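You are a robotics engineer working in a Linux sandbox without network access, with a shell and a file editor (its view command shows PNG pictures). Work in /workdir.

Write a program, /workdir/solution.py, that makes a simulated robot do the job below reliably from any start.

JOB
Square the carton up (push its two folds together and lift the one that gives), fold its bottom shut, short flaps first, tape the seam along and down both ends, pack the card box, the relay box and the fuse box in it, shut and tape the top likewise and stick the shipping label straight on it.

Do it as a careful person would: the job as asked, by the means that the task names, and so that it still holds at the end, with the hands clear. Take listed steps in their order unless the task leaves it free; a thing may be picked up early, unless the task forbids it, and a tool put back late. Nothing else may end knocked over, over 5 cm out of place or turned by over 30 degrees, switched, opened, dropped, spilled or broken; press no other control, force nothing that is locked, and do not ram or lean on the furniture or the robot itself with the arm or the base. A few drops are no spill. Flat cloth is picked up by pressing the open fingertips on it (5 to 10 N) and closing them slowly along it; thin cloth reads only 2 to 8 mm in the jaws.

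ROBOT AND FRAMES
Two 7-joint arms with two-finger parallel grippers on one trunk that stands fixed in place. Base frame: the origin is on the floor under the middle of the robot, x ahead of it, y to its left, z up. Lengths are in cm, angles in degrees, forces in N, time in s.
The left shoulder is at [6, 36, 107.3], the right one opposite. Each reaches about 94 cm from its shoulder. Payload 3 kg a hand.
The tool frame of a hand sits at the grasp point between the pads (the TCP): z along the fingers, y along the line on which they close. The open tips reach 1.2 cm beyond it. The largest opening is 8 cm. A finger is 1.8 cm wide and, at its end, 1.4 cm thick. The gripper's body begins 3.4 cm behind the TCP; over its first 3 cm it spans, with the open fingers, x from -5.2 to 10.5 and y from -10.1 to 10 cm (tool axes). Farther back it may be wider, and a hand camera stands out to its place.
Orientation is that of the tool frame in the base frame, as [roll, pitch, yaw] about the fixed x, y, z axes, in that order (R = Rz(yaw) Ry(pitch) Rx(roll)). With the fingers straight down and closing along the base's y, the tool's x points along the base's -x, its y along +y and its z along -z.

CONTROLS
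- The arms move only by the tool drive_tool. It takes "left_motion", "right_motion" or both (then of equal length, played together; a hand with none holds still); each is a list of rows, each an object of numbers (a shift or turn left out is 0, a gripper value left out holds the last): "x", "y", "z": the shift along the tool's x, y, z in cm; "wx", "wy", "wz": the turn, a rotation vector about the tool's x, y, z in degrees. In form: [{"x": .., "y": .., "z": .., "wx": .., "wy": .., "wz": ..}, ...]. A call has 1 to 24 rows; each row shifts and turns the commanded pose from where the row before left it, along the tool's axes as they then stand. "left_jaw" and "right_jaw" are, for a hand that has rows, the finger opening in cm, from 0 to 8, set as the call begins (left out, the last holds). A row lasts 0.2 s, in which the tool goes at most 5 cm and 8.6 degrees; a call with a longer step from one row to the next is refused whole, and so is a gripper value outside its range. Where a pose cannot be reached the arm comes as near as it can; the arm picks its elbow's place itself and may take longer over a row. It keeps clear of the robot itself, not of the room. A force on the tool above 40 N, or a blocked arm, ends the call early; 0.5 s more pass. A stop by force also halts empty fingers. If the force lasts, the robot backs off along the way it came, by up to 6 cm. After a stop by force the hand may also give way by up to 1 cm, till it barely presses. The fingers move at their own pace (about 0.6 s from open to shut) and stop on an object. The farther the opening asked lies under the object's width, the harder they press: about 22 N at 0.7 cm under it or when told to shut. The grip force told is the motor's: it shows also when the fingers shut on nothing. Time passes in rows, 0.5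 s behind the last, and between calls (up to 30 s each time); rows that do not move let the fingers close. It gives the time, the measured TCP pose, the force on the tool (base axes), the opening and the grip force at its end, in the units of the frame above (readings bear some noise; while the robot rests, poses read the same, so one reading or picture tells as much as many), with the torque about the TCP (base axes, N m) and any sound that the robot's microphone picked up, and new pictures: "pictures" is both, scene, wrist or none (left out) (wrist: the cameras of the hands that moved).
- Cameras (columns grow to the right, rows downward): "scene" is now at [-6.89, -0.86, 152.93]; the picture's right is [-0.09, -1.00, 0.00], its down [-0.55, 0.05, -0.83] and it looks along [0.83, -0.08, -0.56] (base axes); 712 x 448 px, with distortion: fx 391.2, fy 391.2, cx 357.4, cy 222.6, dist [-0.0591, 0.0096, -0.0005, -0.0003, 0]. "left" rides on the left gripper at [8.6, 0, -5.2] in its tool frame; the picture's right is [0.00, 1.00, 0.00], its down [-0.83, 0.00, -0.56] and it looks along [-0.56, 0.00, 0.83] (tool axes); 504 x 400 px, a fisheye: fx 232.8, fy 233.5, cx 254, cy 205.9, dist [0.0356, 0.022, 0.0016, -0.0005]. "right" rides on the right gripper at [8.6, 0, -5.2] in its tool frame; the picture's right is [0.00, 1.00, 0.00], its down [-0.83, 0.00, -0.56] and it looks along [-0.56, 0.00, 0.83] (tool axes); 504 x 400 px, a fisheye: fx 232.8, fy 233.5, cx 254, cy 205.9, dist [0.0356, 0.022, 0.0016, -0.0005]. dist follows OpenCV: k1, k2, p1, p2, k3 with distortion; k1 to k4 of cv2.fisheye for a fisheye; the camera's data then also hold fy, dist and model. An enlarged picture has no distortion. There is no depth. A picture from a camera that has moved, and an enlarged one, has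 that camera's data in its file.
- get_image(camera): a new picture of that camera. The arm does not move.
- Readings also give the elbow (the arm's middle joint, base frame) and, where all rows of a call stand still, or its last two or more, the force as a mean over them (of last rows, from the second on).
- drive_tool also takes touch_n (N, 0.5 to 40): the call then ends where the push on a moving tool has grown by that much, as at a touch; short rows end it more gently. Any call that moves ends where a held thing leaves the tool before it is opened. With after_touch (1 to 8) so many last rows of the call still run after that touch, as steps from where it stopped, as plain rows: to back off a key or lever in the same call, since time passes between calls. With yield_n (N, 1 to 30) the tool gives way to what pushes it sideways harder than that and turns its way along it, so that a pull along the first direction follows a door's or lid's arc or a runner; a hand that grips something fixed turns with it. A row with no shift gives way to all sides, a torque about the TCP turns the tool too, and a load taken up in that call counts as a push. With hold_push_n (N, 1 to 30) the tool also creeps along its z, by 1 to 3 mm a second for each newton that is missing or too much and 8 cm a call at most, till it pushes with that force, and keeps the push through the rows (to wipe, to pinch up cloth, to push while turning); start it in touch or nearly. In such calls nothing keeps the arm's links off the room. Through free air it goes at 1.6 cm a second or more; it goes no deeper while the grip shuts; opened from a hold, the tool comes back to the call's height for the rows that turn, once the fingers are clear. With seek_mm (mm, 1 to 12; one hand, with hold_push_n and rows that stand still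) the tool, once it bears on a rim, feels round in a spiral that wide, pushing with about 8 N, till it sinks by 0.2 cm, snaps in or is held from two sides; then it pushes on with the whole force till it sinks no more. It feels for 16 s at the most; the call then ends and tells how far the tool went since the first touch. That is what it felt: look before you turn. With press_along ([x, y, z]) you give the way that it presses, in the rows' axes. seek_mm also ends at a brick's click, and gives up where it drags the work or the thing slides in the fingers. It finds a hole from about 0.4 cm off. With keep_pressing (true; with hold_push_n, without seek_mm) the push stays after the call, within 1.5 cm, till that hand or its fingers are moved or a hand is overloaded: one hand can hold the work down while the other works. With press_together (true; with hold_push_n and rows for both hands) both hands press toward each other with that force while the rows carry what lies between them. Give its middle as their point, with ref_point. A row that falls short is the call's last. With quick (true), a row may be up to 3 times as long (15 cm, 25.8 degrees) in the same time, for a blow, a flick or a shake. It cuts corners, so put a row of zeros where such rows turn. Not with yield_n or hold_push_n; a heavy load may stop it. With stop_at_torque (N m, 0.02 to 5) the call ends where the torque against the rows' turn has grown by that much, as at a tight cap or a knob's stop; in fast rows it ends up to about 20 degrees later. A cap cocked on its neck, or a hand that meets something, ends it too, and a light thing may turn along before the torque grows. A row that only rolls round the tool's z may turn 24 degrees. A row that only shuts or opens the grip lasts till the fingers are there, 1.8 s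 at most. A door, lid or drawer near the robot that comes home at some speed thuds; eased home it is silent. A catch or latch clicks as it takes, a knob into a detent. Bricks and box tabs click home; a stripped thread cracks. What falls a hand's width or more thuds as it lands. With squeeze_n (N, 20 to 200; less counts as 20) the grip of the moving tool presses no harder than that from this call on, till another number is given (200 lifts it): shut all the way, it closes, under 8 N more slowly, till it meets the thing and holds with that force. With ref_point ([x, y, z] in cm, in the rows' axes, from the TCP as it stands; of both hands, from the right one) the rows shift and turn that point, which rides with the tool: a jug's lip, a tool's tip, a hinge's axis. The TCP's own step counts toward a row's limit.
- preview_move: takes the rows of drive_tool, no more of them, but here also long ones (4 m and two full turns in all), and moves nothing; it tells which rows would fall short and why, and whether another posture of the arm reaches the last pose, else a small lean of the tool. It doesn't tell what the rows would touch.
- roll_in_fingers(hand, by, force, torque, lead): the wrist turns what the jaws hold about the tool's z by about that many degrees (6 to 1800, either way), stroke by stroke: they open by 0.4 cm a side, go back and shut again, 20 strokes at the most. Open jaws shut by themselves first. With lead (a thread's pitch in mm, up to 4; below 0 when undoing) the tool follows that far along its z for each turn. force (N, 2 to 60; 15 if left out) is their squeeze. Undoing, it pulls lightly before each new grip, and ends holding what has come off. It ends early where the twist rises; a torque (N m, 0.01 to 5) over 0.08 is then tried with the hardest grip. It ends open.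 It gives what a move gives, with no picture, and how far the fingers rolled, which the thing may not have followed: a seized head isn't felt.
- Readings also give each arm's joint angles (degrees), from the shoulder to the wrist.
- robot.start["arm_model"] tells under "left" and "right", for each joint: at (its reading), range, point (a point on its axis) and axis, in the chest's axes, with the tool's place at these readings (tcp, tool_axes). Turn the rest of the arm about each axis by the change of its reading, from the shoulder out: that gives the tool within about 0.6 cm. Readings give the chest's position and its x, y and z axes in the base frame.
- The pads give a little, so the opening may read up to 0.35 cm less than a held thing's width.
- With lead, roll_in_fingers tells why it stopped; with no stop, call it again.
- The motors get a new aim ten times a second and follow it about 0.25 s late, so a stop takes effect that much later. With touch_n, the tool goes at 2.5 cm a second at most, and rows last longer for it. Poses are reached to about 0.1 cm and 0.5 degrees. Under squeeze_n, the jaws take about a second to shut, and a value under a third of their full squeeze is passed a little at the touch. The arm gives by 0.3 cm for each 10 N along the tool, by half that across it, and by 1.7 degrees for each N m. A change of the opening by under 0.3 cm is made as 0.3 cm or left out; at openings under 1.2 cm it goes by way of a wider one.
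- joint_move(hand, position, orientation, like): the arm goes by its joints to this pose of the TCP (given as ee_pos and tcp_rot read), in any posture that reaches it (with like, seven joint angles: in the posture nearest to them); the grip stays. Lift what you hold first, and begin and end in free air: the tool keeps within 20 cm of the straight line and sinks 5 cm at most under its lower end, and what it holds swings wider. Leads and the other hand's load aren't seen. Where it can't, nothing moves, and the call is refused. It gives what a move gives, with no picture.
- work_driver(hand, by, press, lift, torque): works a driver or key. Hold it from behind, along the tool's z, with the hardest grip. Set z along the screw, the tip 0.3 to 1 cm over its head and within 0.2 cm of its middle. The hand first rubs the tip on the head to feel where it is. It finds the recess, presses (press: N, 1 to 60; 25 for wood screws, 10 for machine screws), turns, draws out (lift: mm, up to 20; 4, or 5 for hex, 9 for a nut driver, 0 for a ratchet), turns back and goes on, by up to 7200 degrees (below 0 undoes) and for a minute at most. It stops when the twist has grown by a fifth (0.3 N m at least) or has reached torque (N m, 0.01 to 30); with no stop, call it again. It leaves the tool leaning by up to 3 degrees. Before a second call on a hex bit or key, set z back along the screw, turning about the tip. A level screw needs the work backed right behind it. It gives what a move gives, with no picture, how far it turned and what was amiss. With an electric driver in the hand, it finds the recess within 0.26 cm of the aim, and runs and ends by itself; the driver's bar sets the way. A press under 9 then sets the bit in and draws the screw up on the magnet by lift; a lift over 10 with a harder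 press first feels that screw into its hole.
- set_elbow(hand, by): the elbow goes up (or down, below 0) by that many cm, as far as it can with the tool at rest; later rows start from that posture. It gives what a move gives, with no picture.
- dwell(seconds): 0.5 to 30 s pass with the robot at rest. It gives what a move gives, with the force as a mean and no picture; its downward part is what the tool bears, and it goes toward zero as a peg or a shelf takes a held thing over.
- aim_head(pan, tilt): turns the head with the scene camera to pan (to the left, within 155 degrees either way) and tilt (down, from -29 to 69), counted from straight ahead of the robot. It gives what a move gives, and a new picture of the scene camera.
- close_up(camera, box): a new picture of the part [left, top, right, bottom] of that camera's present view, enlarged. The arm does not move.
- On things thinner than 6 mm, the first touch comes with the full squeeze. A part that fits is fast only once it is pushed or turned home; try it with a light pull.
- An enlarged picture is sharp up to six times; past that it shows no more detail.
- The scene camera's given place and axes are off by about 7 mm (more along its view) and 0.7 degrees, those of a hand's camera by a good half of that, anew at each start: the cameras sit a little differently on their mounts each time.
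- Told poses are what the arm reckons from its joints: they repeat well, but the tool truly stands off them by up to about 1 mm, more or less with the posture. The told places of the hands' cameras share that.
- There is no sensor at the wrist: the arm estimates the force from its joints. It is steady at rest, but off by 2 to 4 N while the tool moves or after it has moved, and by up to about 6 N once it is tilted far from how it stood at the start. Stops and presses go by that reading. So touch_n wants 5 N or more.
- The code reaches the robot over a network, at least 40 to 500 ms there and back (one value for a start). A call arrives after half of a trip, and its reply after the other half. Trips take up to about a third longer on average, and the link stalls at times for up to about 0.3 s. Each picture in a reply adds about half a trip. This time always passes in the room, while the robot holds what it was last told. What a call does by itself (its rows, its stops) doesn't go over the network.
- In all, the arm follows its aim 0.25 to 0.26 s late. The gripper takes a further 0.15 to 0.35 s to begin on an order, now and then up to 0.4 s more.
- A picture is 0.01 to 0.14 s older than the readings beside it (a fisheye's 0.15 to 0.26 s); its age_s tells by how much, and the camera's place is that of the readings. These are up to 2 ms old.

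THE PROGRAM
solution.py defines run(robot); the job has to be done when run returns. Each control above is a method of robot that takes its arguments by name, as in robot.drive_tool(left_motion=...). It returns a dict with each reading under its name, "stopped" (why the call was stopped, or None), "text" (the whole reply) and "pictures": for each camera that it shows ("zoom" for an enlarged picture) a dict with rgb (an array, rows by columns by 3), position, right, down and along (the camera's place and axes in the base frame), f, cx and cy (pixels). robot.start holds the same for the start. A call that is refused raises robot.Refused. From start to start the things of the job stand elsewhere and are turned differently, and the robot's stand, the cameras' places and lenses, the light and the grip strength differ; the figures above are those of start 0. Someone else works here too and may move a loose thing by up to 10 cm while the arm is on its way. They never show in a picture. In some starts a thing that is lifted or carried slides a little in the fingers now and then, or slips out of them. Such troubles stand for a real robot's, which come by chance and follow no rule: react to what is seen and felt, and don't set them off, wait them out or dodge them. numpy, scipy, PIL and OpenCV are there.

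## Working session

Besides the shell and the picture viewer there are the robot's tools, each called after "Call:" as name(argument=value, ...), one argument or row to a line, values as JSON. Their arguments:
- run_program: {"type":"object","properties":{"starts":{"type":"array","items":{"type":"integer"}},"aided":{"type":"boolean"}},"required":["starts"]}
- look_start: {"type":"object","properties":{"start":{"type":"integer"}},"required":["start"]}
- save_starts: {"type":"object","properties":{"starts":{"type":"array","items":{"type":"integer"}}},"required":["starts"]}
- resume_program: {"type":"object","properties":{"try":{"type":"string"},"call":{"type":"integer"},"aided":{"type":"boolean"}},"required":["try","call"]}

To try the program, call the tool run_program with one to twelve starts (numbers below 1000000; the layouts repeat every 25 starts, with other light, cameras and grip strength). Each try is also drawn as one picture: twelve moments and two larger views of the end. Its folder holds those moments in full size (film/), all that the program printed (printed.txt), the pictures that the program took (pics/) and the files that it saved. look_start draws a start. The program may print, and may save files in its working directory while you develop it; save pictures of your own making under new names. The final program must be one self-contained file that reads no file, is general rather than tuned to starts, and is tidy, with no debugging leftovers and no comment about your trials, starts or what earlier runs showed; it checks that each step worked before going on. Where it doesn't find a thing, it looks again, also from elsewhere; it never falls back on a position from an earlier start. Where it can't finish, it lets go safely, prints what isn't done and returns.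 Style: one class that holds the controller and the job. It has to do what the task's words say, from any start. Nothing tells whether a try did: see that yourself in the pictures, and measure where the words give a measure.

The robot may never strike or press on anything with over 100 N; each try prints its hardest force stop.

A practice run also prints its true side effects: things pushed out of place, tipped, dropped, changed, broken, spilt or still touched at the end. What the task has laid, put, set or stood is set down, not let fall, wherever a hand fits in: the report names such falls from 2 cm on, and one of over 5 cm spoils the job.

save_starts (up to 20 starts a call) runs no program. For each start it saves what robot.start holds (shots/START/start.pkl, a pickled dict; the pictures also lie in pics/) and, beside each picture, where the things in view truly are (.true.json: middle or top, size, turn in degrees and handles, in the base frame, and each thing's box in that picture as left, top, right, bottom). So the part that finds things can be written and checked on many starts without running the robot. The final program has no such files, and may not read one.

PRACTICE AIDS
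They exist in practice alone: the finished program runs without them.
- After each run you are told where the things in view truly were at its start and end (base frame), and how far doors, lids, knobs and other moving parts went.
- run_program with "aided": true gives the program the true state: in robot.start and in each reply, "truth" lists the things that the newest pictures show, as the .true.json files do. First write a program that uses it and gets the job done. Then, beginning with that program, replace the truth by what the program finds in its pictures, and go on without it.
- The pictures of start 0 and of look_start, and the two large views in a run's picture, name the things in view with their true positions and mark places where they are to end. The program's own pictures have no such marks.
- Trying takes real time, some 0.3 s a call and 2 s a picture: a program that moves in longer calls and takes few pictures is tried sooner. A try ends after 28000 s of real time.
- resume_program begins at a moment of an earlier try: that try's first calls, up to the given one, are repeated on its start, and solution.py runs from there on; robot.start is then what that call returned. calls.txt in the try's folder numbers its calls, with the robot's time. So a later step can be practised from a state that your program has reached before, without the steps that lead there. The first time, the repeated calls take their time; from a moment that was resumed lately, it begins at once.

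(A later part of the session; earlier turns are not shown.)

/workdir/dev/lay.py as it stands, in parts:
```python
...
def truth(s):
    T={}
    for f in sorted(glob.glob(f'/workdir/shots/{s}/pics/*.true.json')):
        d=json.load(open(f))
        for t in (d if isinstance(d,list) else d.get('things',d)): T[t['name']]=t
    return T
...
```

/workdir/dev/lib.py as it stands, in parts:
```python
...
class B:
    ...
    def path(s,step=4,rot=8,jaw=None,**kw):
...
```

```bash
cd /workdir; ls runs; for n in 008 011 019 020 022 023; do d=$(ls -d runs/${n}_*); echo "=== $d"; awk '/^def run/{p=1} p' $d/solution.py; done
```

```text
003_start3
004_start3
005_start10
006_start10
007_start10
008_start10
009_start10
010_start10
011_start10
012_start10
013_start10
014_start10
015_start10
016_start10
017_start10
018_start10
019_start10
020_start10
021_start10
022_start10
023_start10
024_start10
025_start10
026_start10
027_start10
028_start10
029_start10
030_start10
031_start10
032_start10
033_start10
034_start10
035_start10
036_start10
037_start10
038_start10
039_start10
040_start10
041_start10
042_start10
043_start19
044_start0
044_start1
044_start13
044_start14
044_start16
044_start17
044_start22
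044_start4
044_start6
044_start7
044_start8
044_start9
=== runs/008_start10
def run(robot):
    b=B(robot); b.v=False
    b.head(-12,42)
    Rg=Rz(4)@DOWN
    b.path(left=[([68.3,5,90],Rg),([68.3,5,76.4],Rg)],right=[([72,-45,90],Rz(90)@DOWN)],jaw={L:8,R_:5})
    b.grip(L,5); b.path(left=[([68.3,5,85],Rg),([68,35,85],Rg),([68,35,76.5],Rg)]); b.grip(L,8); b.rel(L,[0,0,10]); 
    X=72
    b.path(left=[edgepose(0,84,0,1,X)],jaw={L:5})
    print('n',robot._n)
    for tl,zl,tr,zr,who in ((8,74.3,8,75.05,R_),(0,74.1,0,74.1,L)):
        print('CONFIG',tl,tr)
        b.path(left=[edgepose(0,76,tl,1,X),edgepose(0,zl,tl,1,X),edgepose(-1.5,zl,tl,1,X)],right=[edgepose(-44,76,tr,-1,X),edgepose(-44,zr,tr,-1,X),edgepose(-42.7,zr,tr,-1,X)],step=1.5)
        for i in range(14):
            f=-b.F(R_)[1]
            print(b.pose(L)[0],b.pose(R_)[0],b.F(L),b.F(R_),walls(b))
            if f>27 or b.last['stopped']: break
            b.rel(R_,[0,.25,0],step=.3,pictures='wrist')
        for dz in (.2,.3,.5,1,1):
            b.rel(who,[0,0.03*(1 if who==R_ else -1),dz],step=.3,pictures='wrist'); print(dz,b.pose(L)[0],b.pose(R_)[0],b.F(L),b.F(R_),walls(b))
            if b.last['stopped']: break
        b.rel(who,[0,0,-3],step=.5)
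        b.path(left=[edgepose(0,zl,tl,1,X),edgepose(0,78,tl,1,X)],right=[edgepose(-44,zr,tr,-1,X),edgepose(-44,78,tr,-1,X)],step=1)
=== runs/011_start10
def run(robot):
    b=B(robot); b.v=False; X=72
    print(walls(b),b.pose(R_)[0])
    def rp(th,dn):
        t=math.radians(th); return edgepose(-25.5-17*math.cos(t)-.35*math.sin(t),74.35+17*math.sin(t)-.35*math.cos(t)-dn,8,-1,X)
    b.cmd[L]=edgepose(-1.5,74.3,8,1,X); b.cmd[R_]=(b.cmd[R_][0]+V(0,1.1,0),b.cmd[R_][1])
    def show(s): print(s,b.pose(L)[0],b.pose(R_)[0],b.F(L),b.F(R_),walls(b))
    th0=14
    for th,dn,tl in ((22,0,8),(30,.2,8),(45,.6,8),(60,1,15),(75,1,28),(90,1,28),(105,1,28),(120,1,28)):
        b.path(right=[rp((th+th0)/2,dn),rp(th,dn)],left=[edgepose(-1.5,74.3+.015*tl,tl,1,X)],step=1.5,pictures='both'); show(th); th0=th
    for th in (105,90,75,60):
        b.path(right=[rp(th,1)],step=1.5,pictures='both'); show(th)
    b.note(robot.dwell(seconds=10)); b.img('right'); show('dwell')
=== runs/019_start10
def run(robot):
    b=B(robot); b.v=False
    b.path(left=[([66,8,84],None),([60,12,98],DOWN)],right=[([70,-30,104],None),([66,-42,100],DOWN)],jaw={L:7,R_:7})
    c=V(73.2,-19.9,85.2); yw=7
    both=lambda c,rho,half,yaw:dict(left=[sq(L,c,rho,half,yaw)],right=[sq(R_,c,rho,half,yaw)])
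    b.path(**both(c+V(0,0,10),-90,17,yw)); b.path(**both(c,-90,16,yw),pictures='scene'); print(flaps(b))
    for half in (13,12.3,12,11.7):
        b.path(**both(c,-90,half,yw),step=.6,pictures='scene'); print(half,b.F(L),b.F(R_),flaps(b))
    b.path(**both(c+V(0,0,3),-90,11.7,yw),step=1,pictures='scene'); print(flaps(b))
    c=V(62,-14,96)
    b.path(**both(c,-90,11.7,0),step=2,pictures='scene'); print(flaps(b))
    b.path(**both(c,0,11.7,0),rot=6,pictures='scene'); print(flaps(b))
    print(b.pose(L)[0],b.pose(R_)[0])
=== runs/020_start10
def run(robot):
    b=B(robot); b.v=False
    both=lambda c,rho,half,yaw=0:dict(left=[sq(L,c,rho,half,yaw)],right=[sq(R_,c,rho,half,yaw)])
    b.cmd={L:sq(L,V(62,-14,96),0,11.7),R_:sq(R_,V(62,-14,96),0,11.7)}
    b.path(**both(V(68.6,-14,91),0,11.7),step=2); b.path(**both(V(68.6,-14,89.45),0,11.7),step=.4,pictures='scene'); print(b.F(L),b.F(R_),flaps(b))
    b.path(**both(V(68.6,-14,89.45),0,14),step=.5,pictures='scene'); print(flaps(b))
    for t in b.last['truth']:
        if 'bottom' in t['name']: print(t['name'],t['pivot'],t['axis'])
    T=b.T; pv={L:V(*T['carton left bottom flap']['pivot']),R_:V(*T['carton right bottom flap']['pivot'])}
    def fork(h,a,z):
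        s=1 if h==L else -1
        return pv[h]+V(0,s*(5.3-a),z+1.15),DOWN
    b.path(**both(V(66,-14,100),0,22)); b.path(left=[fork(L,-5,14)],right=[fork(R_,-5,14)],jaw={L:8,R_:8})
    def f(*az,pic='scene'):
        b.path(left=[fork(L,*p) for p in az],right=[fork(R_,*p) for p in az],step=1,pictures=pic); print(az[-1],b.F(L),b.F(R_),flaps(b))
    f((-3,6.5)); f((2,6)); f((3,3.5)); f((3,.4)); f((3,7.5),(-2,10)); f((-2,7),(2,6),(3,3.5),(3,-1.5)); f((3,7.5)); f((3,-3.2)); f((3,7.5))
    b.note(robot.dwell(seconds=10)); b.img(); print(flaps(b))
=== runs/022_start10
def run(robot):
    b=B(robot); b.v=False
    pv={L:V(66,-1.8,92.3),R_:V(65.8,-26.2,92.3)}
    def fork(h,a,z,w=8):
        s=1 if h==L else -1
        return pv[h]+V(0,s*(1.3+w/2-a),z+1.15),DOWN
    def f(*az,pic='scene',**kw):
        b.path(left=[fork(L,*p) for p in az],right=[fork(R_,*p) for p in az],step=1,pictures=pic,**kw); print(az[-1],b.F(L),b.F(R_),flaps(b)[:50])
    f((3,3),(3.3,-1)); b.note(robot.dwell(seconds=30)); print(b.F(L),b.F(R_)); f((3,5))
    f((3,3),(3.3,-1)); b.note(robot.dwell(seconds=30));b.note(robot.dwell(seconds=30)); print(b.F(L),b.F(R_)); f((3,5))
    b.note(robot.dwell(seconds=20)); b.img(); print(flaps(b)[:50])
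    f((3.3,0),(3.3,-3.6)); f((2.8,-3.6)); f((2.3,-3.6)); f((2,-3.6)); f((3.3,-3.6),(3.3,5))
=== runs/023_start10
def run(robot):
    b=B(robot); b.v=False
    C=V(65.85,-14.05,0)
    R0=Rz(90)@DOWN
    b.path(left=[(V(62,12,108),None)],right=[(V(68,-28,110),None),(V(74.4,-14,108),R0),(V(74.4,-14,100),R0)],jaw={R_:4})
    b.grip(R_,0)
    b.path(right=[(C+Rz(-a)@V(8.55,0,100),Rz(-a)@R0) for a in range(5,91,5)],pictures='scene'); print(flaps(b))
    b.grip(R_,5); b.rel(R_,[0,0,6],pictures='scene'); print(flaps(b))
    T=b.T; pv={L:V(*T['carton front bottom flap']['pivot']),R_:V(*T['carton back bottom flap']['pivot'])}; print(pv)
    if pv[L][1]<pv[R_][1]: pv={L:pv[R_],R_:pv[L]}
    def bp(h,th,r,t=35,lift=.2):
        s=1 if h==L else -1; R=Rx(-s*t)@Rz(-s*90)@DOWN; a=math.radians(th)
        p=pv[h]+V(0,-s*(r*math.sin(a)-lift*math.cos(a)),r*math.cos(a)+lift*math.sin(a))
        return p-R@V(-.9 if th<90-t else .9,0,1.15),R
    def f(*ths,r=5.5):
        b.path(left=[bp(L,t,r) for t in ths],right=[bp(R_,t,r) for t in ths],step=1.5,pictures='scene'); print(ths[-1],b.F(L),b.F(R_),flaps(b))
    b.path(left=[(V(66,8,108),bp(L,0,5)[1])],right=[(V(66,-36,108),bp(R_,0,5)[1])],jaw={L:6,R_:6})
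    f(-40); f(-10,10,25); f(40,54); f(65,80,90); f(95); f(80,65,50,35,20)
```

View /workdir/start0/pics/000_scene.png

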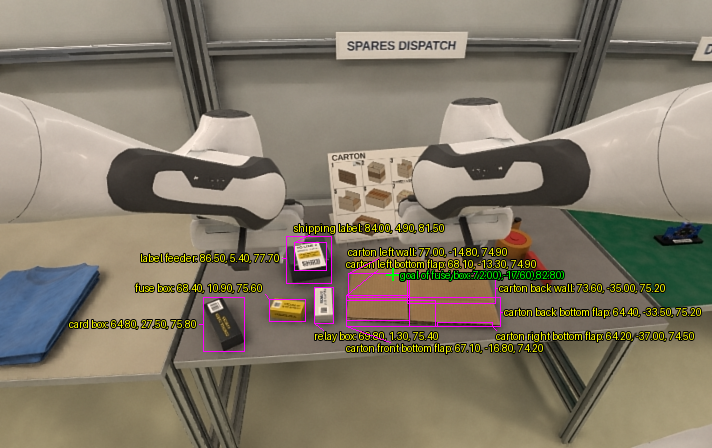

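```bash
cd /workdir; for n in 024 028 029 032 034 035 038; do d=$(ls -d runs/${n}_*); echo "=== $d"; awk '/^def run/{p=1} p' $d/solution.py; done
```

```text
=== runs/024_start10
def run(robot):
    b=B(robot); b.v=False
    beta=15
    Rt=Ry(-beta)@DOWN; tg=V(-5,-1.7,0.2)
    G0=Rz(10); c=V(75.7,-55.6,76.9); gp=c+G0@tg; gun=gunfn(22)
    RL=Ry(-35)@DOWN; hp=lambda z:(V(59,-14.1,z)-RL@V(.9,0,1.15),RL)
    b.path(right=[(V(66,-36,108),None),(V(68,-45,104),DOWN),(gp+V(0,0,12),G0@Rt),(gp+V(0,0,3),G0@Rt)],left=[(V(64,5,108),None),(V(58,-5,108),DOWN),hp(104)],jaw={R_:4.5,L:7})
    b.go(R_,gp,step=1.5); b.grip(R_,0); b.rel(R_,[0,0,0])
    b.rel(R_,[0,0,3],step=1); b.rel(R_,[0,5,22],step=3)
    b.go(L,*hp(92.6),step=1,pictures='scene'); print(b.F(L),flaps(b))
    b.go(R_,*gun([76,-14.2,99],0),pictures='both'); print(gtruth(b),b.last['right_joint angles'],b.F(R_))
    b.go(R_,*gun([77,-14.2,95],0),step=1); b.zoom([76,-14,95],14)
    for z in (94.3,94.0,93.7): b.go(R_,*gun([77,-14.2,z],0),step=.3); print(z,b.F(R_))
    for x in (74,70,67): b.go(R_,*gun([x,-14.2,93.7],0),step=.7); print(x,b.F(R_)); b.zoom([73,-14,95],14)
    b.go(R_,*gun([67,-14.2,97],0),step=.7); print(b.F(R_)); b.zoom([73,-14,95],14); b.img(L); b.img(R_); print(gtruth(b))
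=== runs/028_start10
def run(robot):
    b=B(robot); b.v=False; gun=gunfn(16); Y=-14.1
    RL=Rz(-50)@Ry(-32)@DOWN; hp=lambda z:(V(58.5,Y,z)-RL@V(.9,0,1.15),RL)
    b.go(L,*hp(104),jaw=8); b.go(L,*hp(92.5),step=1,pictures='scene'); print(b.F(L),flaps(b))
    b.go(R_,*gun([76,Y,99],0),pictures='both'); print(gtruth(b),b.F(R_))
    def top(phi,z):
        b.go(R_,*gun([75,Y,96],phi),step=1); b.go(R_,*gun([75,Y,z],phi),step=.4); f=b.F(R_)
        b.go(R_,*gun([68,Y,z],phi),step=.7); f2=b.F(R_); b.go(R_,*gun([68,Y,97],phi),step=.7); print(phi,f,f2,b.F(R_)); b.zoom([72,Y,94],11)
    top(0,93.2); top(25,93.2); print(gtruth(b))
    n=V(-1,0,0); G=lambda x,z,phi=-88:gun([x,Y,z],phi,n=n)
    b.go(R_,*G(78,97)); b.go(R_,*G(81,97)); b.go(R_,*G(81,87),step=2); print(b.F(R_),b.pose(R_)[0]-b.cmd[R_][0])
    for x in (79.8,79.3,78.8): b.go(R_,*G(x,87),step=.3); print(x,b.F(R_),b.F(L))
    b.go(R_,*G(78.8,92.5),step=.7); print(b.F(R_),b.F(L))
    b.path(right=[G(78.5,93.3),G(77.7,93.6),G(70,93.6)],step=.7); print(b.F(R_),b.F(L)); b.go(R_,*G(70,97),step=.7); print(b.F(R_));b.zoom([72,Y,94],11);  print(gtruth(b))
=== runs/029_start10
def run(robot):
    b=B(robot); b.v=False
    b.rel(L,[-3,3,8],step=1,pictures='scene'); print(flaps(b),b.F(R_))
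    b.go(L,V(52,16,104)); b.zoom([72,-14,94],10)
    b.go(L,*lookat(V(72,6,104),V(73,-14,93),V(0,0,1)),pictures='both'); b.zoom([73,-14,94],10,L)
    b.go(L,*lookat(V(86,3,101),V(78,-14,91),V(0,0,1)),pictures='both'); b.zoom([78,-14,91],10,L)
=== runs/032_start10
def run(robot):
    b=B(robot); b.v=False; gun=gunfn(16); Y=-14.1
    RL=Rx(-35)@Rz(-90)@DOWN; hp=lambda z:(V(70,-8.3,z)-RL@V(.9,0,1.15),RL)
    b.go(L,V(62,10,108)); b.jm(L,V(64,8,108),RL,like=[0,30,20,100,-30,50,-70]); b.go(L,*hp(96),jaw=6); b.go(L,*hp(92.4),step=1); print(b.F(L))
    G=lambda x,z,lean:gun([x,Y,z],-lean)
    def m(*w,**kw):
        b.snd=''; b.path(right=[G(*a) for a in w],step=1,rot=4,**kw); print(w[-1],b.F(R_),b.F(L),b.last['right_moment'],b.last['right_grip_width'],b.snd)
    m((69,94.6,5),(69,93.6,5)); m((62,93.6,10)); m((54.5,93.6,15)); m((53.3,94,25),(52.4,93.3,40),(52.3,92,55),(52.3,91.6,60)); m((53.3,91.6,60)); m((53.3,89,60)); m((53.3,86.5,60)); print('n',robot._n)
    for lean in (52,46,40,34,28,22):
        m((53.1,86.5,lean))
        if 'snap' in b.snd: break
    m((51,86.5,lean)); m((48,88,lean)); m((46,95,lean));  m((46,100,lean)); b.go(R_,*gun([56,-36,105],0)); b.zoom([54,-14,90],12); print(gtruth(b),flaps(b))
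=== runs/034_start10
def run(robot):
    b=B(robot); b.v=False; gun=gunfn(16); Y=-14.1
    n=V(-1,0,0); G=lambda x,z,phi=-88:gun([x,Y,z],phi,n=n)
    b.go(R_,*G(64,100)); b.go(R_,*G(78,98)); b.go(R_,*G(81,97)); b.go(R_,*G(81,87.5),step=2); f0=b.F(R_); print(f0,b.pose(R_)[0]-b.cmd[R_][0],b.last['right_joint angles'])
    for x in (80,79.5,79,78.6,78.2,77.8,77.4):
        b.snd=''; b.go(R_,*G(x,87.5),step=.3); b.go(R_,*G(x,90.5),step=.7); f=b.F(R_)-f0; m=b.last['right_moment']
        print(x,f,m,b.F(L),b.last['right_grip_width'],b.snd,b.pose(R_)[0]-b.cmd[R_][0])
        if 'rip' in b.snd: break
        b.go(R_,*G(x,87.5),step=.7)
    b.snd=''; b.go(R_,*G(x,92.3),step=.7);b.path(right=[G(79.6,92.6),G(79.6,93.6),G(78.6,94.3),G(77.7,93.6),G(72,93.6)],step=.7); print(b.snd,b.F(R_))
    b.go(R_,*G(71,105)); print(b.snd); b.go(R_,*gun([56,-36,105],0),pictures='scene'); print(gtruth(b),flaps(b))
    b.rel(L,[0,10,8]); b.go(L,*lookat(V(86,3,101),V(78,-14,91),V(0,0,1)),pictures='both'); b.zoom([78,-14,91],10,L)
=== runs/035_start10
def run(robot):
    b=B(robot); b.v=False
    Rt=Ry(-15)@DOWN; tg=V(-5,-1.7,0.2); G0=Rz(10); gp=V(75.7,-55.6,76.9)+G0@tg
    b.go(L,V(70,12,106)); b.jm(L,V(60,12,108),DOWN,like=[20,9,5,110,0,61,25])
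    b.go(R_,gp+V(-5,5,22),G0@Rt); b.go(R_,gp+V(0,0,3),pictures='both'); print(gtruth(b),b.F(R_))
    for z in (1,.5,.2,0): b.go(R_,gp+V(0,0,z),step=.5); print(z,b.F(R_))
    b.grip(R_,5); b.rel(R_,[0,0,15],pictures='both'); print(gtruth(b))
    b.go(R_,V(60,-40,105),DOWN,jaw=7); b.grip(L,7)
    both=lambda c,rho,half:dict(left=[sq2(L,c,rho,half,25)],right=[sq2(R_,c,rho,half,25)])
    c=V(66.2,-14.1,87.0); U=V(0,0,1)
    b.path(**both(c+12*U,-90,14)); b.path(**both(c+12*U,-180,14)); b.path(**both(c,-180,11))
    for half in (9.2,8.8,8.5,8.25):
        b.path(**both(c,-180,half),step=.6); print(half,b.F(L),b.F(R_))
    b.path(**both(c+9*U,-180,8.25),step=2,pictures='scene'); print(b.F(L),b.F(R_),flaps(b))
    c2=V(68,-14.1,96)
    w=[both(c2,r,8.25) for r in range(-174,1,6)]
    b.path(left=[a[L][0] for a in w[:15]],right=[a[R_][0] for a in w[:15]],pictures='scene'); print(b.F(L),b.F(R_),flaps(b))
    b.path(left=[a[L][0] for a in w[15:]],right=[a[R_][0] for a in w[15:]],pictures='scene'); print(b.F(L),b.F(R_),flaps(b))
    b.path(**both(V(68,-14.1,82),0,8.25),step=2)
    for z in (81,80.5,80.2,79.9): b.path(**both(V(68,-14.1,z),0,8.25),step=.4); print(z,b.F(L),b.F(R_))
    b.path(**both(V(68,-14.1,z),0,12),step=1); b.path(**both(V(66,-14.1,100),0,18),pictures='scene'); print(flaps(b))
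    for t in b.last['truth']:
        if 'top' in t['name']: print(t['name'],t['pivot'],t['axis'])
    print(robot._n)
=== runs/038_start10
def run(robot):
    b=B(robot); b.v=False
    c=V(66.4,-14.1,86.0); U=V(0,0,1)
    b.cmd={h:sq2(h,c+U,-180,8.25,25) for h in (L,R_)}
    both=lambda c,rho,half:dict(left=[sq2(L,c,rho,half,8)],right=[sq2(R_,c,rho,half,8)])
    b.path(left=[(b.cmd[L][0]+V(0,2.5,0),None)],right=[(b.cmd[R_][0]-V(0,2.5,0),None)],step=1)
    b.path(**both(c,-180,11)); b.path(**both(c,-180,8),step=.6); print(b.F(L),b.F(R_))
    b.path(**both(c+9*U,-180,8),step=2,pictures='scene'); print(b.F(L),b.F(R_),flaps(b))
    c2=V(68,-14.1,96)
    w=[both(c2,r,8) for r in range(-174,1,6)]
    b.path(left=[a[L][0] for a in w[:15]],right=[a[R_][0] for a in w[:15]],pictures='scene'); print(b.F(L),b.F(R_),flaps(b))
    b.path(left=[a[L][0] for a in w[15:]],right=[a[R_][0] for a in w[15:]],pictures='scene'); print(b.F(L),b.F(R_),flaps(b))
    b.path(**both(V(67,-14.1,82.5),0,8),step=2)
    for z in (81.5,81.2,80.9,80.6): b.path(**both(V(67,-14.1,z),0,8),step=.4); print(z,b.F(L),b.F(R_))
    b.path(**both(V(67,-14.1,z),0,12),step=1); b.path(**both(V(66,-14.1,102),0,18),pictures='scene'); print(flaps(b))
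    pv={}
    for t in b.last['truth']:
        if 'top' in t['name']: print(t['name'],t['pivot'],t['axis'])
    C=V(*b.T['carton inside']['top']); print(b.T['carton inside'],robot._n)
    def P(h,y,z,t=0):
        s=1 if h==L else -1; R=Rx(-s*t)@Rz(-s*90)@DOWN
        return V(C[0],C[1]+s*y,z)-R@V(0,0,1.15),R
    def f(*w):
        b.path(left=[P(L,*a) for a in w],right=[P(R_,*a) for a in w],step=2,pictures='scene',jaw={L:4,R_:4}); print(w[-1],b.F(L),b.F(R_),b.pose(L)[0]-b.cmd[L][0],flaps(b))
    f((14,102,25)); f((6.5,96,15)); f((6.5,90.5,15)); f((10,90.5,10)); f((13,89,10)); f((14.5,86,10)); f((14.5,84.3,10)); f((14.5,96,10))
```

```bash
cd /workdir; for n in 039 040 042; do d=$(ls -d runs/${n}_*); echo "=== $d"; awk '/^def run/{p=1} p' $d/solution.py; done; awk '/^def run/{p=1} p' solution.py; cat dev/lay.py dev/sv.py dev/sheet.py
```

```text
=== runs/039_start10
def run(robot):
    b=B(robot); b.v=False; C=V(67.15,-14.15,0); U=V(0,0,1)
    b.path(left=[(V(66,5,106),None),(V(62,15,104),DOWN)],right=[(V(66,-36,106),None),(V(55,-45,105),DOWN)],jaw={L:8})
    RP=Rz(90)@DOWN@Ry(16)
    def box(n): return [(t['centre'],t['yaw'],t['tilt']) for t in b.last['truth'] if t['name']==n]
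    def pack(n,c,yaw,w,h,dx,roll,floor):
        R=Rz(yaw)@DOWN@Ry(16); g=V(c[0],c[1],74+h-.7)
        b.go(L,g+12*U,R,jaw=8); b.go(L,g,step=2); b.grip(L,w-1); b.rel(L,[0,0,0]); f=b.F(L); b.rel(L,[0,0,22]); print(n,b.last['left_grip_width'],b.last['left_finger_force'],b.F(L)-f)
        R=Ry(-roll)@RP; t=math.radians(abs(roll)); z=floor+(h-.7)*math.cos(t)+w/2*math.sin(t)
        b.go(L,C+V(dx,0,100),R,pictures='both'); print(box(n),b.last['left_joint angles'])
        b.go(L,C+V(dx,0,z+2),step=2,touch_n=8); print(b.F(L),b.pose(L)[0])
        for d in (.6,.2): b.go(L,C+V(dx,0,z+d),step=.5); print(d,b.F(L))
        b.grip(L,w+1,pictures='wrist'); b.rel(L,[0,0,4.5],step=1.5,pictures='both'); print(box(n),flaps(b)[-34:])
    pack('card box',(68,35),4,5.4,3.6,2.8,20,74.7)
    b.go(L,C+V(-1,0,82),RP,jaw=0); b.go(L,C+V(-1,0,77.3),step=1.5); print(b.F(L)); b.grip(L,8); b.go(L,C+V(.9,0,77.3),step=.7); print(b.F(L))
    b.go(L,C+V(0,0,77.3)); b.go(L,C+V(0,0,100),pictures='both'); print(box('card box'),flaps(b)[-34:])
    pack('relay box',(65.6,23.7),89,4.8,2.8,0,0,74.4); b.go(L,C+V(0,0,100))
    pack('fuse box',(79.4,20.5),182,4.2,3.2,0,0,77.2); b.go(L,C+V(0,0,100),pictures='both')
=== runs/040_start10
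def run(robot):
    b=B(robot); b.v=False; C=V(67.3,-14.0,0); U=V(0,0,1)
    RR={L:Rz(-90)@DOWN,R_:Rz(90)@DOWN}; sg={L:-1,R_:1}
    b.go(L,V(60,5,108)); b.jm(L,V(52,0,108),RR[L],like=[0,10,0,115,0,55,-60])
    def fk(h,out,z): return C+V(sg[h]*(12.2+out),0,83.9+z+1.15),RR[h]
    def f(*w,**kw):
        b.path(left=[fk(L,*a) for a in w],right=[fk(R_,*a) for a in w],pictures='scene',**kw); print(w[-1],b.F(L),b.F(R_),b.pose(R_)[0]-b.cmd[R_][0],flaps(b)[-70:])
    b.go(R_,V(74,-28,104),RR[R_]); f((2.2,12),jaw={L:0,R_:0}); f((2.2,6.3),step=1.5); f((2.2,6.3),jaw={L:8,R_:8}); f((2,3.5),(2,-2.5),step=1); f((2,9),step=2)
    def P(h,y,z,t,dx=0):
        s=1 if h==L else -1; R=Rx(-s*t)@Rz(-s*90)@DOWN
        return V(C[0]+dx,C[1]+s*y,z)-R@V(0,0,1.15),R
    def arc(h,th,r,t,dx=0):
        a=math.radians(th); k=.9*abs(math.cos(math.radians(th+t)))+.2
        return P(h,8.65-r*math.sin(a)+k*math.cos(a),84.3+r*math.cos(a)+k*math.sin(a),t,dx)
    b.path(left=[(V(50,0,102),None),P(L,22,98,40,-5),P(L,18,88,60,-5)],jaw={L:6})
    b.path(right=[(V(76,-16,98),None),P(R_,1.5,92,15)]); b.go(R_,*P(R_,1.5,83.3,15),step=1,pictures='both'); print(b.F(R_),flaps(b)[-70:])
    for ths in (((-55,7),(-40,7),(-20,7)),((0,6.7),),((15,6.3),),((30,6),),((45,5.5),(60,5)),((75,5),)):
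        b.path(left=[arc(L,th,r,60 if th<40 else 55,-5) for th,r in ths],step=1,pictures='scene'); print(ths[-1],b.F(L),b.F(R_),b.pose(L)[0]-b.cmd[L][0],flaps(b)[-70:])
    b.path(right=[P(R_,2.5,90,15),P(R_,6,98,20),P(R_,22,98,35),P(R_,18,88,50)],step=2,pictures='scene',jaw={R_:8}); print(b.F(L),flaps(b)[-70:])
    b.go(L,*arc(L,90,5,50,-5),step=1,pictures='scene'); print(b.F(L),flaps(b)[-70:])
    for ths in (((-55,7),(-40,7),(-20,7),(0,6.7),(15,6.3)),((30,6),(45,5.5),(60,5)),((75,5),(90,5))):
        b.path(right=[arc(R_,th,r,50,2) for th,r in ths],step=1,pictures='scene'); print(ths[-1],b.F(L),b.F(R_),b.pose(R_)[0]-b.cmd[R_][0],flaps(b)[-70:])
    b.path(left=[arc(L,t,5,50,-5) for t in (70,50,30)],right=[arc(R_,t,5,50,2) for t in (70,50,30)],step=1.5,pictures='scene'); print(flaps(b)[-70:])
=== runs/042_start10
def run(robot):
    b=B(robot); b.v=False
    def lab(s): print(s,[(t['centre'],t['yaw'],t['tilt'],t['foot_top_z']) for t in b.last.get('truth',[]) if t['name']=='shipping label'],b.F(L),b.last['left_grip_width'],b.last['left_finger_force'],heard(b))
    R=pinch(-60,30,-1); g=V(81.3,14.6,81.6); a=V(.5,-.866,0)
    b.go(L,V(55,20,102)); b.jm(L,g-6*a+V(0,0,10),R,like=[-19,36,28,104,79,34,-36]); b.go(L,g-5*a,jaw=3,step=2,pictures='both'); lab('pre')
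    b.go(L,g,step=1,pictures='both'); lab('in')
    b.grip(L,0); b.rel(L,[0,0,0],pictures='both'); lab('shut'); b.zoom(g+V(4,-3,0),12)
    b.rel(L,[0,0,8],step=1,pictures='both'); lab('up'); b.zoom(g+V(4,-3,6),12)
    b.go(L,V(72,10,92),pinch(-60,5,-1),pictures='both'); lab('level'); b.zoom(V(76,7,92),12); print(robot._n)
    b.go(L,V(81.3,14.6,84),pinch(-60,20,-1),step=2,pictures='both'); lab('back')
    b.grip(L,2,pictures='both'); lab('open'); b.zoom(g+V(4,-3,0),12)
    b.rel(L,-4*a,step=.7,pictures='both'); lab('out'); b.zoom(g+V(4,-3,0),12)
def run(robot):
    b=B(robot); b.v=False; D={}
    def keep(n,r,c):
        k=dict(r['pictures'][c]); k['rgb']=cv2.imencode('.png',k['rgb'])[1]; D[n]=k
    def like(h,p,yaw):
        az=math.degrees(math.atan2(p[1]-(36 if h==L else -36),p[0]-6)); g=1 if h==L else -1; return [-g*az,0,0,115,0,60,g*(yaw-az)]
    def to(h,p,yaw): b.jm(h,p,Rz(yaw)@DOWN,like=like(h,p,yaw))
    to(L,V(42,52,110),0); to(R_,V(42,-60,110),0)
    r=b.note(robot.aim_head(pan=-14,tilt=42)); keep('head',r,'scene'); k=r['pictures']['scene']
    def zoom(n,pts):
        uv=project(k,pts); H,W=k['rgb'].shape[:2]; lo=np.clip(uv.min(0),0,[W,H]); hi=np.clip(uv.max(0),0,[W,H])
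        keep(n,b.note(robot.close_up(camera='scene',box=[int(x) for x in (*lo,*hi)])),'zoom')
    zoom('zl',[(x,y,z) for x in (52,98) for y in (-12,46) for z in (74,82)])
    zoom('zc',[(x,y,z) for x in (50,98) for y in (-62,2) for z in (74,82)])
    zoom('zr',[(x,y,z) for x in (56,98) for y in (-84,-44) for z in (74,82)])
    for h,views in ((L,(((66,0,106),0),((66,-4,100),-90),((70,-4,106),-170))),(R_,(((66,-40,106),0),((70,-36,102),90),((76,-30,106),170)))):
        for i,(p,yaw) in enumerate(views):
            try: to(h,V(*p),yaw)
            except robot.Refused as e: print('refused',h,i,e); continue
            robot.dwell(seconds=.5); keep(h+str(i),b.img(h),h)
        to(h,V(42,52 if h==L else -60,110),0)
    pickle.dump((D,b.T),open('survey.pkl','wb'))
import sys; sys.path.insert(0,'/workdir/dev')
from lib import *
import json,glob
def truth(s):
    T={}
    for f in sorted(glob.glob(f'/workdir/shots/{s}/pics/*.true.json')):
        d=json.load(open(f))
        for t in (d if isinstance(d,list) else d.get('things',d)): T[t['name']]=t
    return T
def rect(c,sz,yaw):
    R=Rz(yaw)[:2,:2]; return np.array([V(*c[:2])+R@V(a*sz[0]/2,b*sz[1]/2) for a,b in((1,1),(1,-1),(-1,-1),(-1,1))])
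if __name__=='__main__':
    ims=[]
    for s in range(25):
        T=truth(s); m=np.full((150,290,3),255,np.uint8); px=lambda P:np.int32(np.stack([(50-P[...,1])*2.2,(112-P[...,0])*2.2],-1))
        cv2.line(m,tuple(px(V(54.5,50))),tuple(px(V(54.5,-90))),(200,200,200)); cv2.line(m,tuple(px(V(45,0))),tuple(px(V(110,0))),(200,200,200))
        ci=T.get('carton inside'); yaw=ci['yaw']; ex=Rz(yaw)@V(1,0,0); ey=Rz(yaw)@V(0,1,0); c=V(*ci['top'])+4.5*ey
        cv2.polylines(m,[px(rect(c+8.5*ex,(41,27.4),yaw))],1,(30,90,160),1)
        lf=c-12*ex
        for n,col in (('card box',(0,0,0)),('relay box',(200,100,0)),('fuse box',(0,190,220)),('label feeder',(120,120,120)),('shipping label',(0,200,0)),('red tape gun',(0,0,255))):
            if n in T: cv2.polylines(m,[px(rect(T[n]['centre'],T[n]['size'],T[n]['yaw']))],1,col,1)
        cv2.putText(m,'%d d=%.0f'%(s,np.hypot(lf[0]-6,lf[1]-36)),(2,12),0,.45,(0,0,0),1); m[-1]=0; m[:,-1]=0; ims.append(m)
    cv2.imwrite('/workdir/pics/s.png',np.vstack([np.hstack(ims[i*5:i*5+5]) for i in range(5)]))
import sys; sys.path.insert(0,'/workdir/dev')
from ana import *
import pickle
STARTS=[0,1,4,6,7,8,9,13,14,16,17,22,19]
def survey(s):
    f=glob.glob(f'/workdir/runs/04[34]_start{s}/survey.pkl')[0]; D,T=pickle.load(open(f,'rb'))
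    for k in D.values():
        k['rgb']=cv2.imdecode(k['rgb'],1)
    return D,T
import sys,cv2,glob,numpy as np,os
# sheet.py RUN cols width name...   (names: prefixes in pics/ or film/)
run=sys.argv[1]; 
if run=='last': run=max(glob.glob('/workdir/runs/*'),key=os.path.getmtime)
else: run=glob.glob(f'/workdir/runs/{run}*')[0]
cols=int(sys.argv[2]); w=int(sys.argv[3]); fs=[]
for n in sys.argv[4:]:
    if n.startswith('f'): fs+=sorted(glob.glob(f'{run}/film/{n[1:]}*.png'))
    else: fs+=[f for f in sorted(glob.glob(f'{run}/pics/{n}*.png')) if not os.path.basename(f).startswith('000') or n.startswith('000')]
ims=[]
for f in fs:
    m=cv2.imread(f); s=w/m.shape[1]; m=cv2.resize(m,None,fx=s,fy=s,interpolation=cv2.INTER_AREA if s<1 else cv2.INTER_CUBIC)
    cv2.putText(m,os.path.basename(f)[:-4],(3,14),0,0.5,(0,255,255),1); ims.append(m)
rows=[]
for i in range(0,len(ims),cols):
    h=max(m.shape[0] for m in ims[i:i+cols]); r=np.zeros((h,w*cols,3),np.uint8)
    for j,m in enumerate(ims[i:i+cols]): r[:m.shape[0],j*w:j*w+m.shape[1]]=m[:,:w]
    rows.append(r)
cv2.imwrite('/workdir/pics/s.png',np.vstack(rows)); print(run,len(ims))
```

```bash
cd /workdir; python3 dev/lay.py; python3 - <<'E'
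import sys; sys.path.insert(0,'dev')
from lay import *
T=truth(10)
for n,t in T.items(): print(n,{k:v for k,v in t.items() if k not in('name','box')})
E
cat runs/038_start10/printed.txt | tail -40; cat runs/040_start10/printed.txt | tail -30
```

```text
carton {'centre': [73.8, -13.5, 74.2], 'size': [24.0, 10.1, 0.4], 'yaw': -90.0, 'tilt': 0, 'foot_top_z': [74.0, 74.3]}
card box {'centre': [68.3, 5.0, 75.8], 'size': [15.0, 5.4, 3.6], 'yaw': 4.0, 'tilt': 0, 'foot_top_z': [74.0, 77.6]}
carton inside {'top': [69.3, -13.5, 82.8], 'size': [22.8, 15.8], 'yaw': -90.0}
relay box {'centre': [65.6, 23.7, 75.4], 'size': [10.5, 4.8, 2.8], 'yaw': 89.0, 'tilt': 0, 'foot_top_z': [74.0, 76.8]}
fuse box {'centre': [79.4, 20.5, 75.6], 'size': [8.5, 4.2, 3.2], 'yaw': 2.0, 'tilt': 0, 'foot_top_z': [74.0, 77.2]}
shipping label {'centre': [86.8, 11.0, 81.5], 'size': [7.6, 11.4, 0.0], 'yaw': -90.0, 'tilt': 0, 'foot_top_z': [81.4, 81.6]}
carton back bottom flap {'centre': [64.4, -30.5, 75.2], 'handles': [[60.9, -34.4, 75.2]], 'moves': 'turns', 'axis': [0.0, -1.0, 0.0], 'pivot': [68.7, -30.5, 75.2], 'now': 0.0, 'shut_open': [90.0, 0.0]}
carton right bottom flap {'centre': [64.8, -34.0, 74.5], 'handles': [[61.3, -31.3, 74.4]], 'moves': 'turns', 'axis': [0.0, 1.0, -0.03], 'pivot': [69.1, -34.0, 74.5], 'now': -0.0, 'shut_open': [90.0, 0.0]}
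carton back wall {'centre': [73.8, -30.5, 75.2], 'moves': 'turns', 'axis': [-1.0, 0.0, 0.0], 'pivot': [73.8, -42.5, 75.0], 'now': 178.0, 'shut_open': [90.0, 0.0]}
carton front bottom flap {'centre': [64.4, -13.5, 74.2], 'handles': [[60.9, -9.6, 74.2]], 'moves': 'turns', 'axis': [0.0, 1.0, 0.0], 'pivot': [68.7, -13.5, 74.2], 'now': 0.0, 'shut_open': [90.0, 0.0]}
carton left bottom flap {'centre': [64.8, -10.0, 74.9], 'handles': [[61.3, -12.7, 75.0]], 'moves': 'turns', 'axis': [0.0, -1.0, 0.03], 'pivot': [69.1, -10.0, 74.9], 'now': 0.0, 'shut_open': [90.0, 0.0]}
carton left wall {'centre': [73.8, -10.0, 74.9], 'moves': 'turns', 'axis': [-1.0, 0.0, 0.0], 'pivot': [73.8, -18.5, 75.0], 'now': 2.0, 'shut_open': [90.0, 0.0]}
carton back top flap {'centre': [83.2, -30.5, 75.2], 'handles': [[86.7, -30.5, 75.2]], 'moves': 'turns', 'axis': [0.0, 1.0, 0.0], 'pivot': [78.9, -30.5, 75.2], 'now': 0.0, 'shut_open': [90.0, 0.0]}
carton front top flap {'centre': [83.2, -13.5, 74.2], 'handles': [[86.7, -13.5, 74.2]], 'moves': 'turns', 'axis': [0.0, -1.0, 0.0], 'pivot': [78.9, -13.5, 74.2], 'now': 0.0, 'shut_open': [90.0, 0.0]}
carton left top flap {'centre': [82.8, -10.0, 74.9], 'handles': [[86.3, -10.0, 74.9]], 'moves': 'turns', 'axis': [0.0, 1.0, -0.03], 'pivot': [78.5, -10.0, 74.9], 'now': 0.0, 'shut_open': [90.0, 0.0]}
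red tape gun {'centre': [75.7, -55.6, 76.9], 'size': [30.7, 12.5, 5.8], 'yaw': 10.0, 'tilt': 0, 'foot_top_z': [74.0, 79.8], 'handles': [[66.8, -58.9, 76.9]]}
[ 0.  15.5  2.5] [  2.1 -13.3   1.2]
[ 2.  12.2 -1.4] [  3.1 -13.1  -1.6] bw=92 bb=90 fb=90 rb=92 rw=88 bt=2 ft=1 lt=0 rt=0 [([66.7, -5.5, 96.5], 180.0, 90)]
[ 2.8 11.7  1.5] [  2.5 -11.8  -0.4] bw=92 bb=90 fb=90 lb=96 lw=88 rw=88 bt=2 ft=1 lt=0 rt=0 [([69.8, -5.5, 95.6], 112.0, 90)]
[ 3.8 12.4  1.6] [  1.2 -11.9  -0.8] bw=92 fb=90 lw=88 rw=88 bt=2 ft=1 lt=0 rt=0 [([67.8, -5.5, 94.1], 0.0, 89)]
81.5 [ 2.6 13.3  0.6] [  0.1 -12.4   0.2]
81.2 [ 3.5 13.   1. ] [  0.8 -11.9   0.6]
80.9 [ 4.1 13.3  5.1] [  0.1 -12.9   0.5]
80.6 [ 1.7 14.4 11.6] [  1.  -13.4   8.5]
bw=92 fb=90 rb=91 lw=88 rw=88 bt=2 ft=1 lt=0 rt=0 [([66.8, -5.5, 79.2], 0.0, 90)]
carton front top flap [66.8, -5.5, 84.3] [1.0, 0.0, 0.0]
carton back top flap [67.5, -22.8, 84.3] [-1.0, 0.0, 0.0]
carton left top flap [55.0, -14.2, 83.9] [-0.04, 1.0, 0.0]
carton right top flap [79.3, -14.1, 83.9] [0.04, -1.0, 0.0]
{'name': 'carton inside', 'top': [66.8, -14.1, 74.8], 'size': [22.8, 15.8], 'yaw': 0.0} 14
(14, 102, 25) [ 1.4  2.  -2. ] [ 0.8  1.  -1.4] [-0.16  0.02 -0.02] bw=92 fb=90 rb=91 lw=88 rw=88 bt=2 ft=1 lt=0 rt=0 [([66.8, -5.5, 79.2], 0.0, 90)]
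(6.5, 96, 15) [-0.5  2.  -1. ] [ 0.5  0.1 -0.3] [-0.22  0.    0.02] bw=92 fb=90 rb=91 lw=88 rw=88 bt=2 ft=1 lt=0 rt=0 [([66.8, -5.5, 79.2], 0.0, 90)]
(6.5, 90.5, 15) [ 1.1  0.9 -0.3] [1.  0.1 1. ] [-0.15  0.01 -0.  ] bw=92 fb=90 rb=91 lw=88 rw=88 bt=2 ft=1 lt=0 rt=0 [([66.8, -5.5, 79.2], 0.0, 90)]
(10, 90.5, 10) [ 0.3 -6.8  1.4] [0.8 6.9 2.3] [-0.25 -0.25  0.17] bw=92 fb=90 rb=91 lw=88 rw=88 bt=-19 ft=-19 lt=-0 rt=0 [([66.8, -5.4, 79.2], 0.0, 90)]
(13, 89, 10) [ 1.6 -4.6  2.8] [0.7 5.4 4. ] [-0.16 -0.09  0.23] bw=92 fb=90 rb=91 lw=88 rw=88 bt=-48 ft=-48 lt=-0 rt=0 [([66.8, -5.4, 79.2], 0.0, 90)]
(14.5, 86, 10) [ 1.  -2.7  3.9] [0.8 4.2 3.6] [-0.16 -0.13  0.21] bw=92 fb=90 rb=91 lw=88 rw=88 bt=-77 ft=-77 lt=-0 rt=0 [([66.8, -5.4, 79.2], 0.0, 90)]
(14.5, 84.3, 10) [-1.7  1.5  3.7] [ 0.  -0.8  4. ] [-0.14  0.06  0.2 ] bw=92 fb=90 rb=91 lw=88 rw=88 bt=-91 ft=-92 lt=-0 rt=0 [([66.8, -5.4, 79.2], 0.0, 90)]
(14.5, 96, 10) [ 1.   1.7 -1.7] [ 0.7 -0.2 -2.5] [-0.19 -0.01 -0.01] bw=92 fb=90 rb=91 lw=88 rw=88 bt=-46 ft=-46 lt=-0 rt=0 [([66.8, -5.4, 79.2], 0.0, 90)]
jm left [ 52.02  -0.01 108.  ] [19.5, 6.2, 19.3, 109.8, -2.4, 64.3, -50.3]
(2.2, 12) [ 0.1  0.3 -0.5] [ 0.1 -0.3  0.1] [-0.03  0.06 -0.04]  lw=88 rw=88 bt=-46 ft=-46 lt=-1 rt=-1 [([67.1, -5.3, 79.2], 0.0, 90)]
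(2.2, 6.3) [ 1.3  0.3 -0.1] [ 1.1  0.7 -0.1] [-0.01  0.   -0.01]  lw=88 rw=88 bt=-46 ft=-46 lt=-1 rt=-1 [([67.1, -5.3, 79.2], 0.0, 90)]
(2.2, 6.3) [-3.   1.2 -1.8] [ 5.4 -0.1 -2.1] [ 0.1  -0.02 -0.07]  lw=88 rw=88 bt=-46 ft=-46 lt=32 rt=22 [([66.2, -5.3, 79.3], 0.0, 90)]
(2, -2.5) [-0.6  0.7  5.7] [-2.3 -0.6 24.8] [-0.02  0.06  1.48] rb=90 lw=88 rw=88 ft=-46 lt=126 rt=134 [([66.2, -5.3, 79.2], 0.0, 90)]
(2, 9) [ 2.3 -0.1 -0.7] [ 1.5  0.4 -0.7] [-0.06  0.08 -0.04]  lw=88 rw=88 bt=-46 ft=-46 lt=65 rt=70 [([66.2, -5.3, 79.2], 0.0, 90)]
[1.5 0.7 6. ]  rb=90 rw=88 bt=-54 ft=-46 lt=96 rt=97 [([66.2, -5.3, 79.2], 0.0, 90)]
(-20, 7) [2.5 2.5 0.3] [2.2 1.1 5. ] [-0.08  0.16  0.13]  rb=90 rw=88 bt=-54 ft=-21 lt=96 rt=97 [([66.2, -5.3, 79.2], 0.0, 90)]
(0, 6.7) [ 1.8  3.9 -0.7] [2.1 1.4 5.1] [-0.06  0.17  0.17] 2 rb=90 rw=88 bt=-54 ft=-1 lt=96 rt=97 [([66.2, -5.3, 79.2], 0.0, 90)]
(15, 6.3) [3.  4.6 0.5] [1.2 1.  5.9] [-0.1   0.18  0.18] 2 rb=90 rw=88 bt=-54 ft=14 lt=96 rt=97 [([66.2, -5.3, 79.2], 0.0, 90)]
(30, 6) [2.1 3.7 3.3] [1.5 1.5 5.6] [-0.03  0.19  0.2 ] 2 rb=90 rw=88 bt=-54 ft=28 lt=96 rt=97 [([66.2, -5.3, 79.2], 0.0, 90)]
(60, 5) [ 2.1 -1.1  8.6] [2.5 1.4 4.8] [-0.04  0.02  0.51] 2 rb=90 rw=88 bt=-54 ft=55 lt=96 rt=97 [([66.2, -5.3, 79.2], 0.0, 90)]
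(75, 5) [ 2.7 -0.6 10.4] [2.3 1.3 4.7] [-0.04  0.06  0.46] 0 lw=88 rw=88 bt=-54 ft=69 lt=96 rt=97 [([66.2, -5.3, 79.2], 0.0, 90)]
[ 1.7 -1.1  6.3] 2 rb=90 lw=88 bt=-46 ft=70 lt=89 rt=88 [([66.2, -5.3, 79.2], 0.0, 90)]
[ 2.3 -0.3  7.8] 2 rb=90 lw=88 bt=-46 ft=84 lt=90 rt=89 [([66.2, -5.3, 79.2], 0.0, 90)]
(15, 6.3) [ 3.1 -1.2  7.5] [ 1.8 -0.6  0.6] [-0.04 -0.03  0.02] 92 lw=88 rw=88 bt=15 ft=85 lt=90 rt=89 [([66.2, -5.3, 79.2], 0.0, 90)]
(60, 5) [ 3.3 -0.9  7.2] [2.9 1.1 8.3] [0.03 0.21 0.34] 92 lw=88 rw=88 bt=57 ft=85 lt=90 rt=89 [([66.2, -5.3, 79.2], 0.0, 90)]
(90, 5) [ 3.5 -1.   7. ] [0.1 0.4 7.5] [0.01 0.07 0.28] 92 lw=88 rw=88 bt=85 ft=85 lt=90 rt=90 [([66.2, -5.3, 79.2], 0.0, 90)]
92 lw=88 rw=88 bt=40 ft=47 lt=89 rt=89 [([66.2, -5.3, 79.2], 0.0, 90)]
```

View /workdir/pics/s.png

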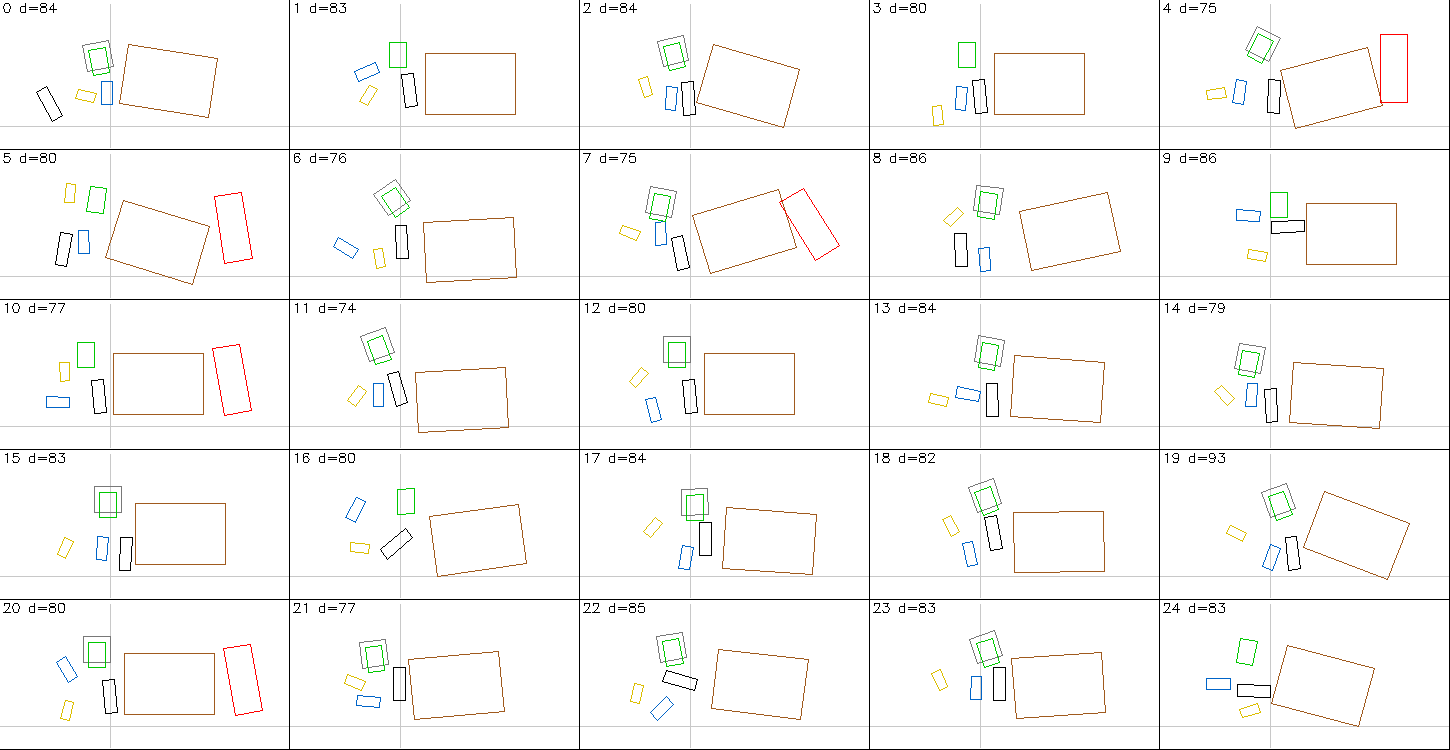

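```bash
cd /workdir; ls runs/028_start10/pics | head -30; ls runs/035_start10/pics | head; tail -3 runs/035_start10/calls.txt; python3 dev/sheet.py 028 3 504 '002' '003' '004'
```

```text
145_scene.json
145_scene.png
146_right.json
146_right.png
146_scene.json
146_scene.png
151_scene.json
151_scene.png
152_zoom.json
152_zoom.png
157_zoom.json
157_zoom.png
168_zoom.json
168_zoom.png
229_zoom.json
229_zoom.png
233_right.json
233_right.png
233_scene.json
233_scene.png
239_right.json
239_right.png
239_scene.json
239_scene.png
206 505.9 s drive_tool
207 507.4 s drive_tool
208 509.3 s drive_toolTraceback (most recent call last):
  File "/workdir/dev/sheet.py", line 19, in <module>
    cv2.imwrite('/workdir/pics/s.png',np.vstack(rows)); print(run,len(ims))
                                      ~~~~~~~~~^^^^^^
    return _nx.concatenate(arrs, 0, dtype=dtype, casting=casting)
           ~~~~~~~~~~~~~~~^^^^^^^^^^^^^^^^^^^^^^^^^^^^^^^^^^^^^^^
ValueError: need at least one array to concatenate
```

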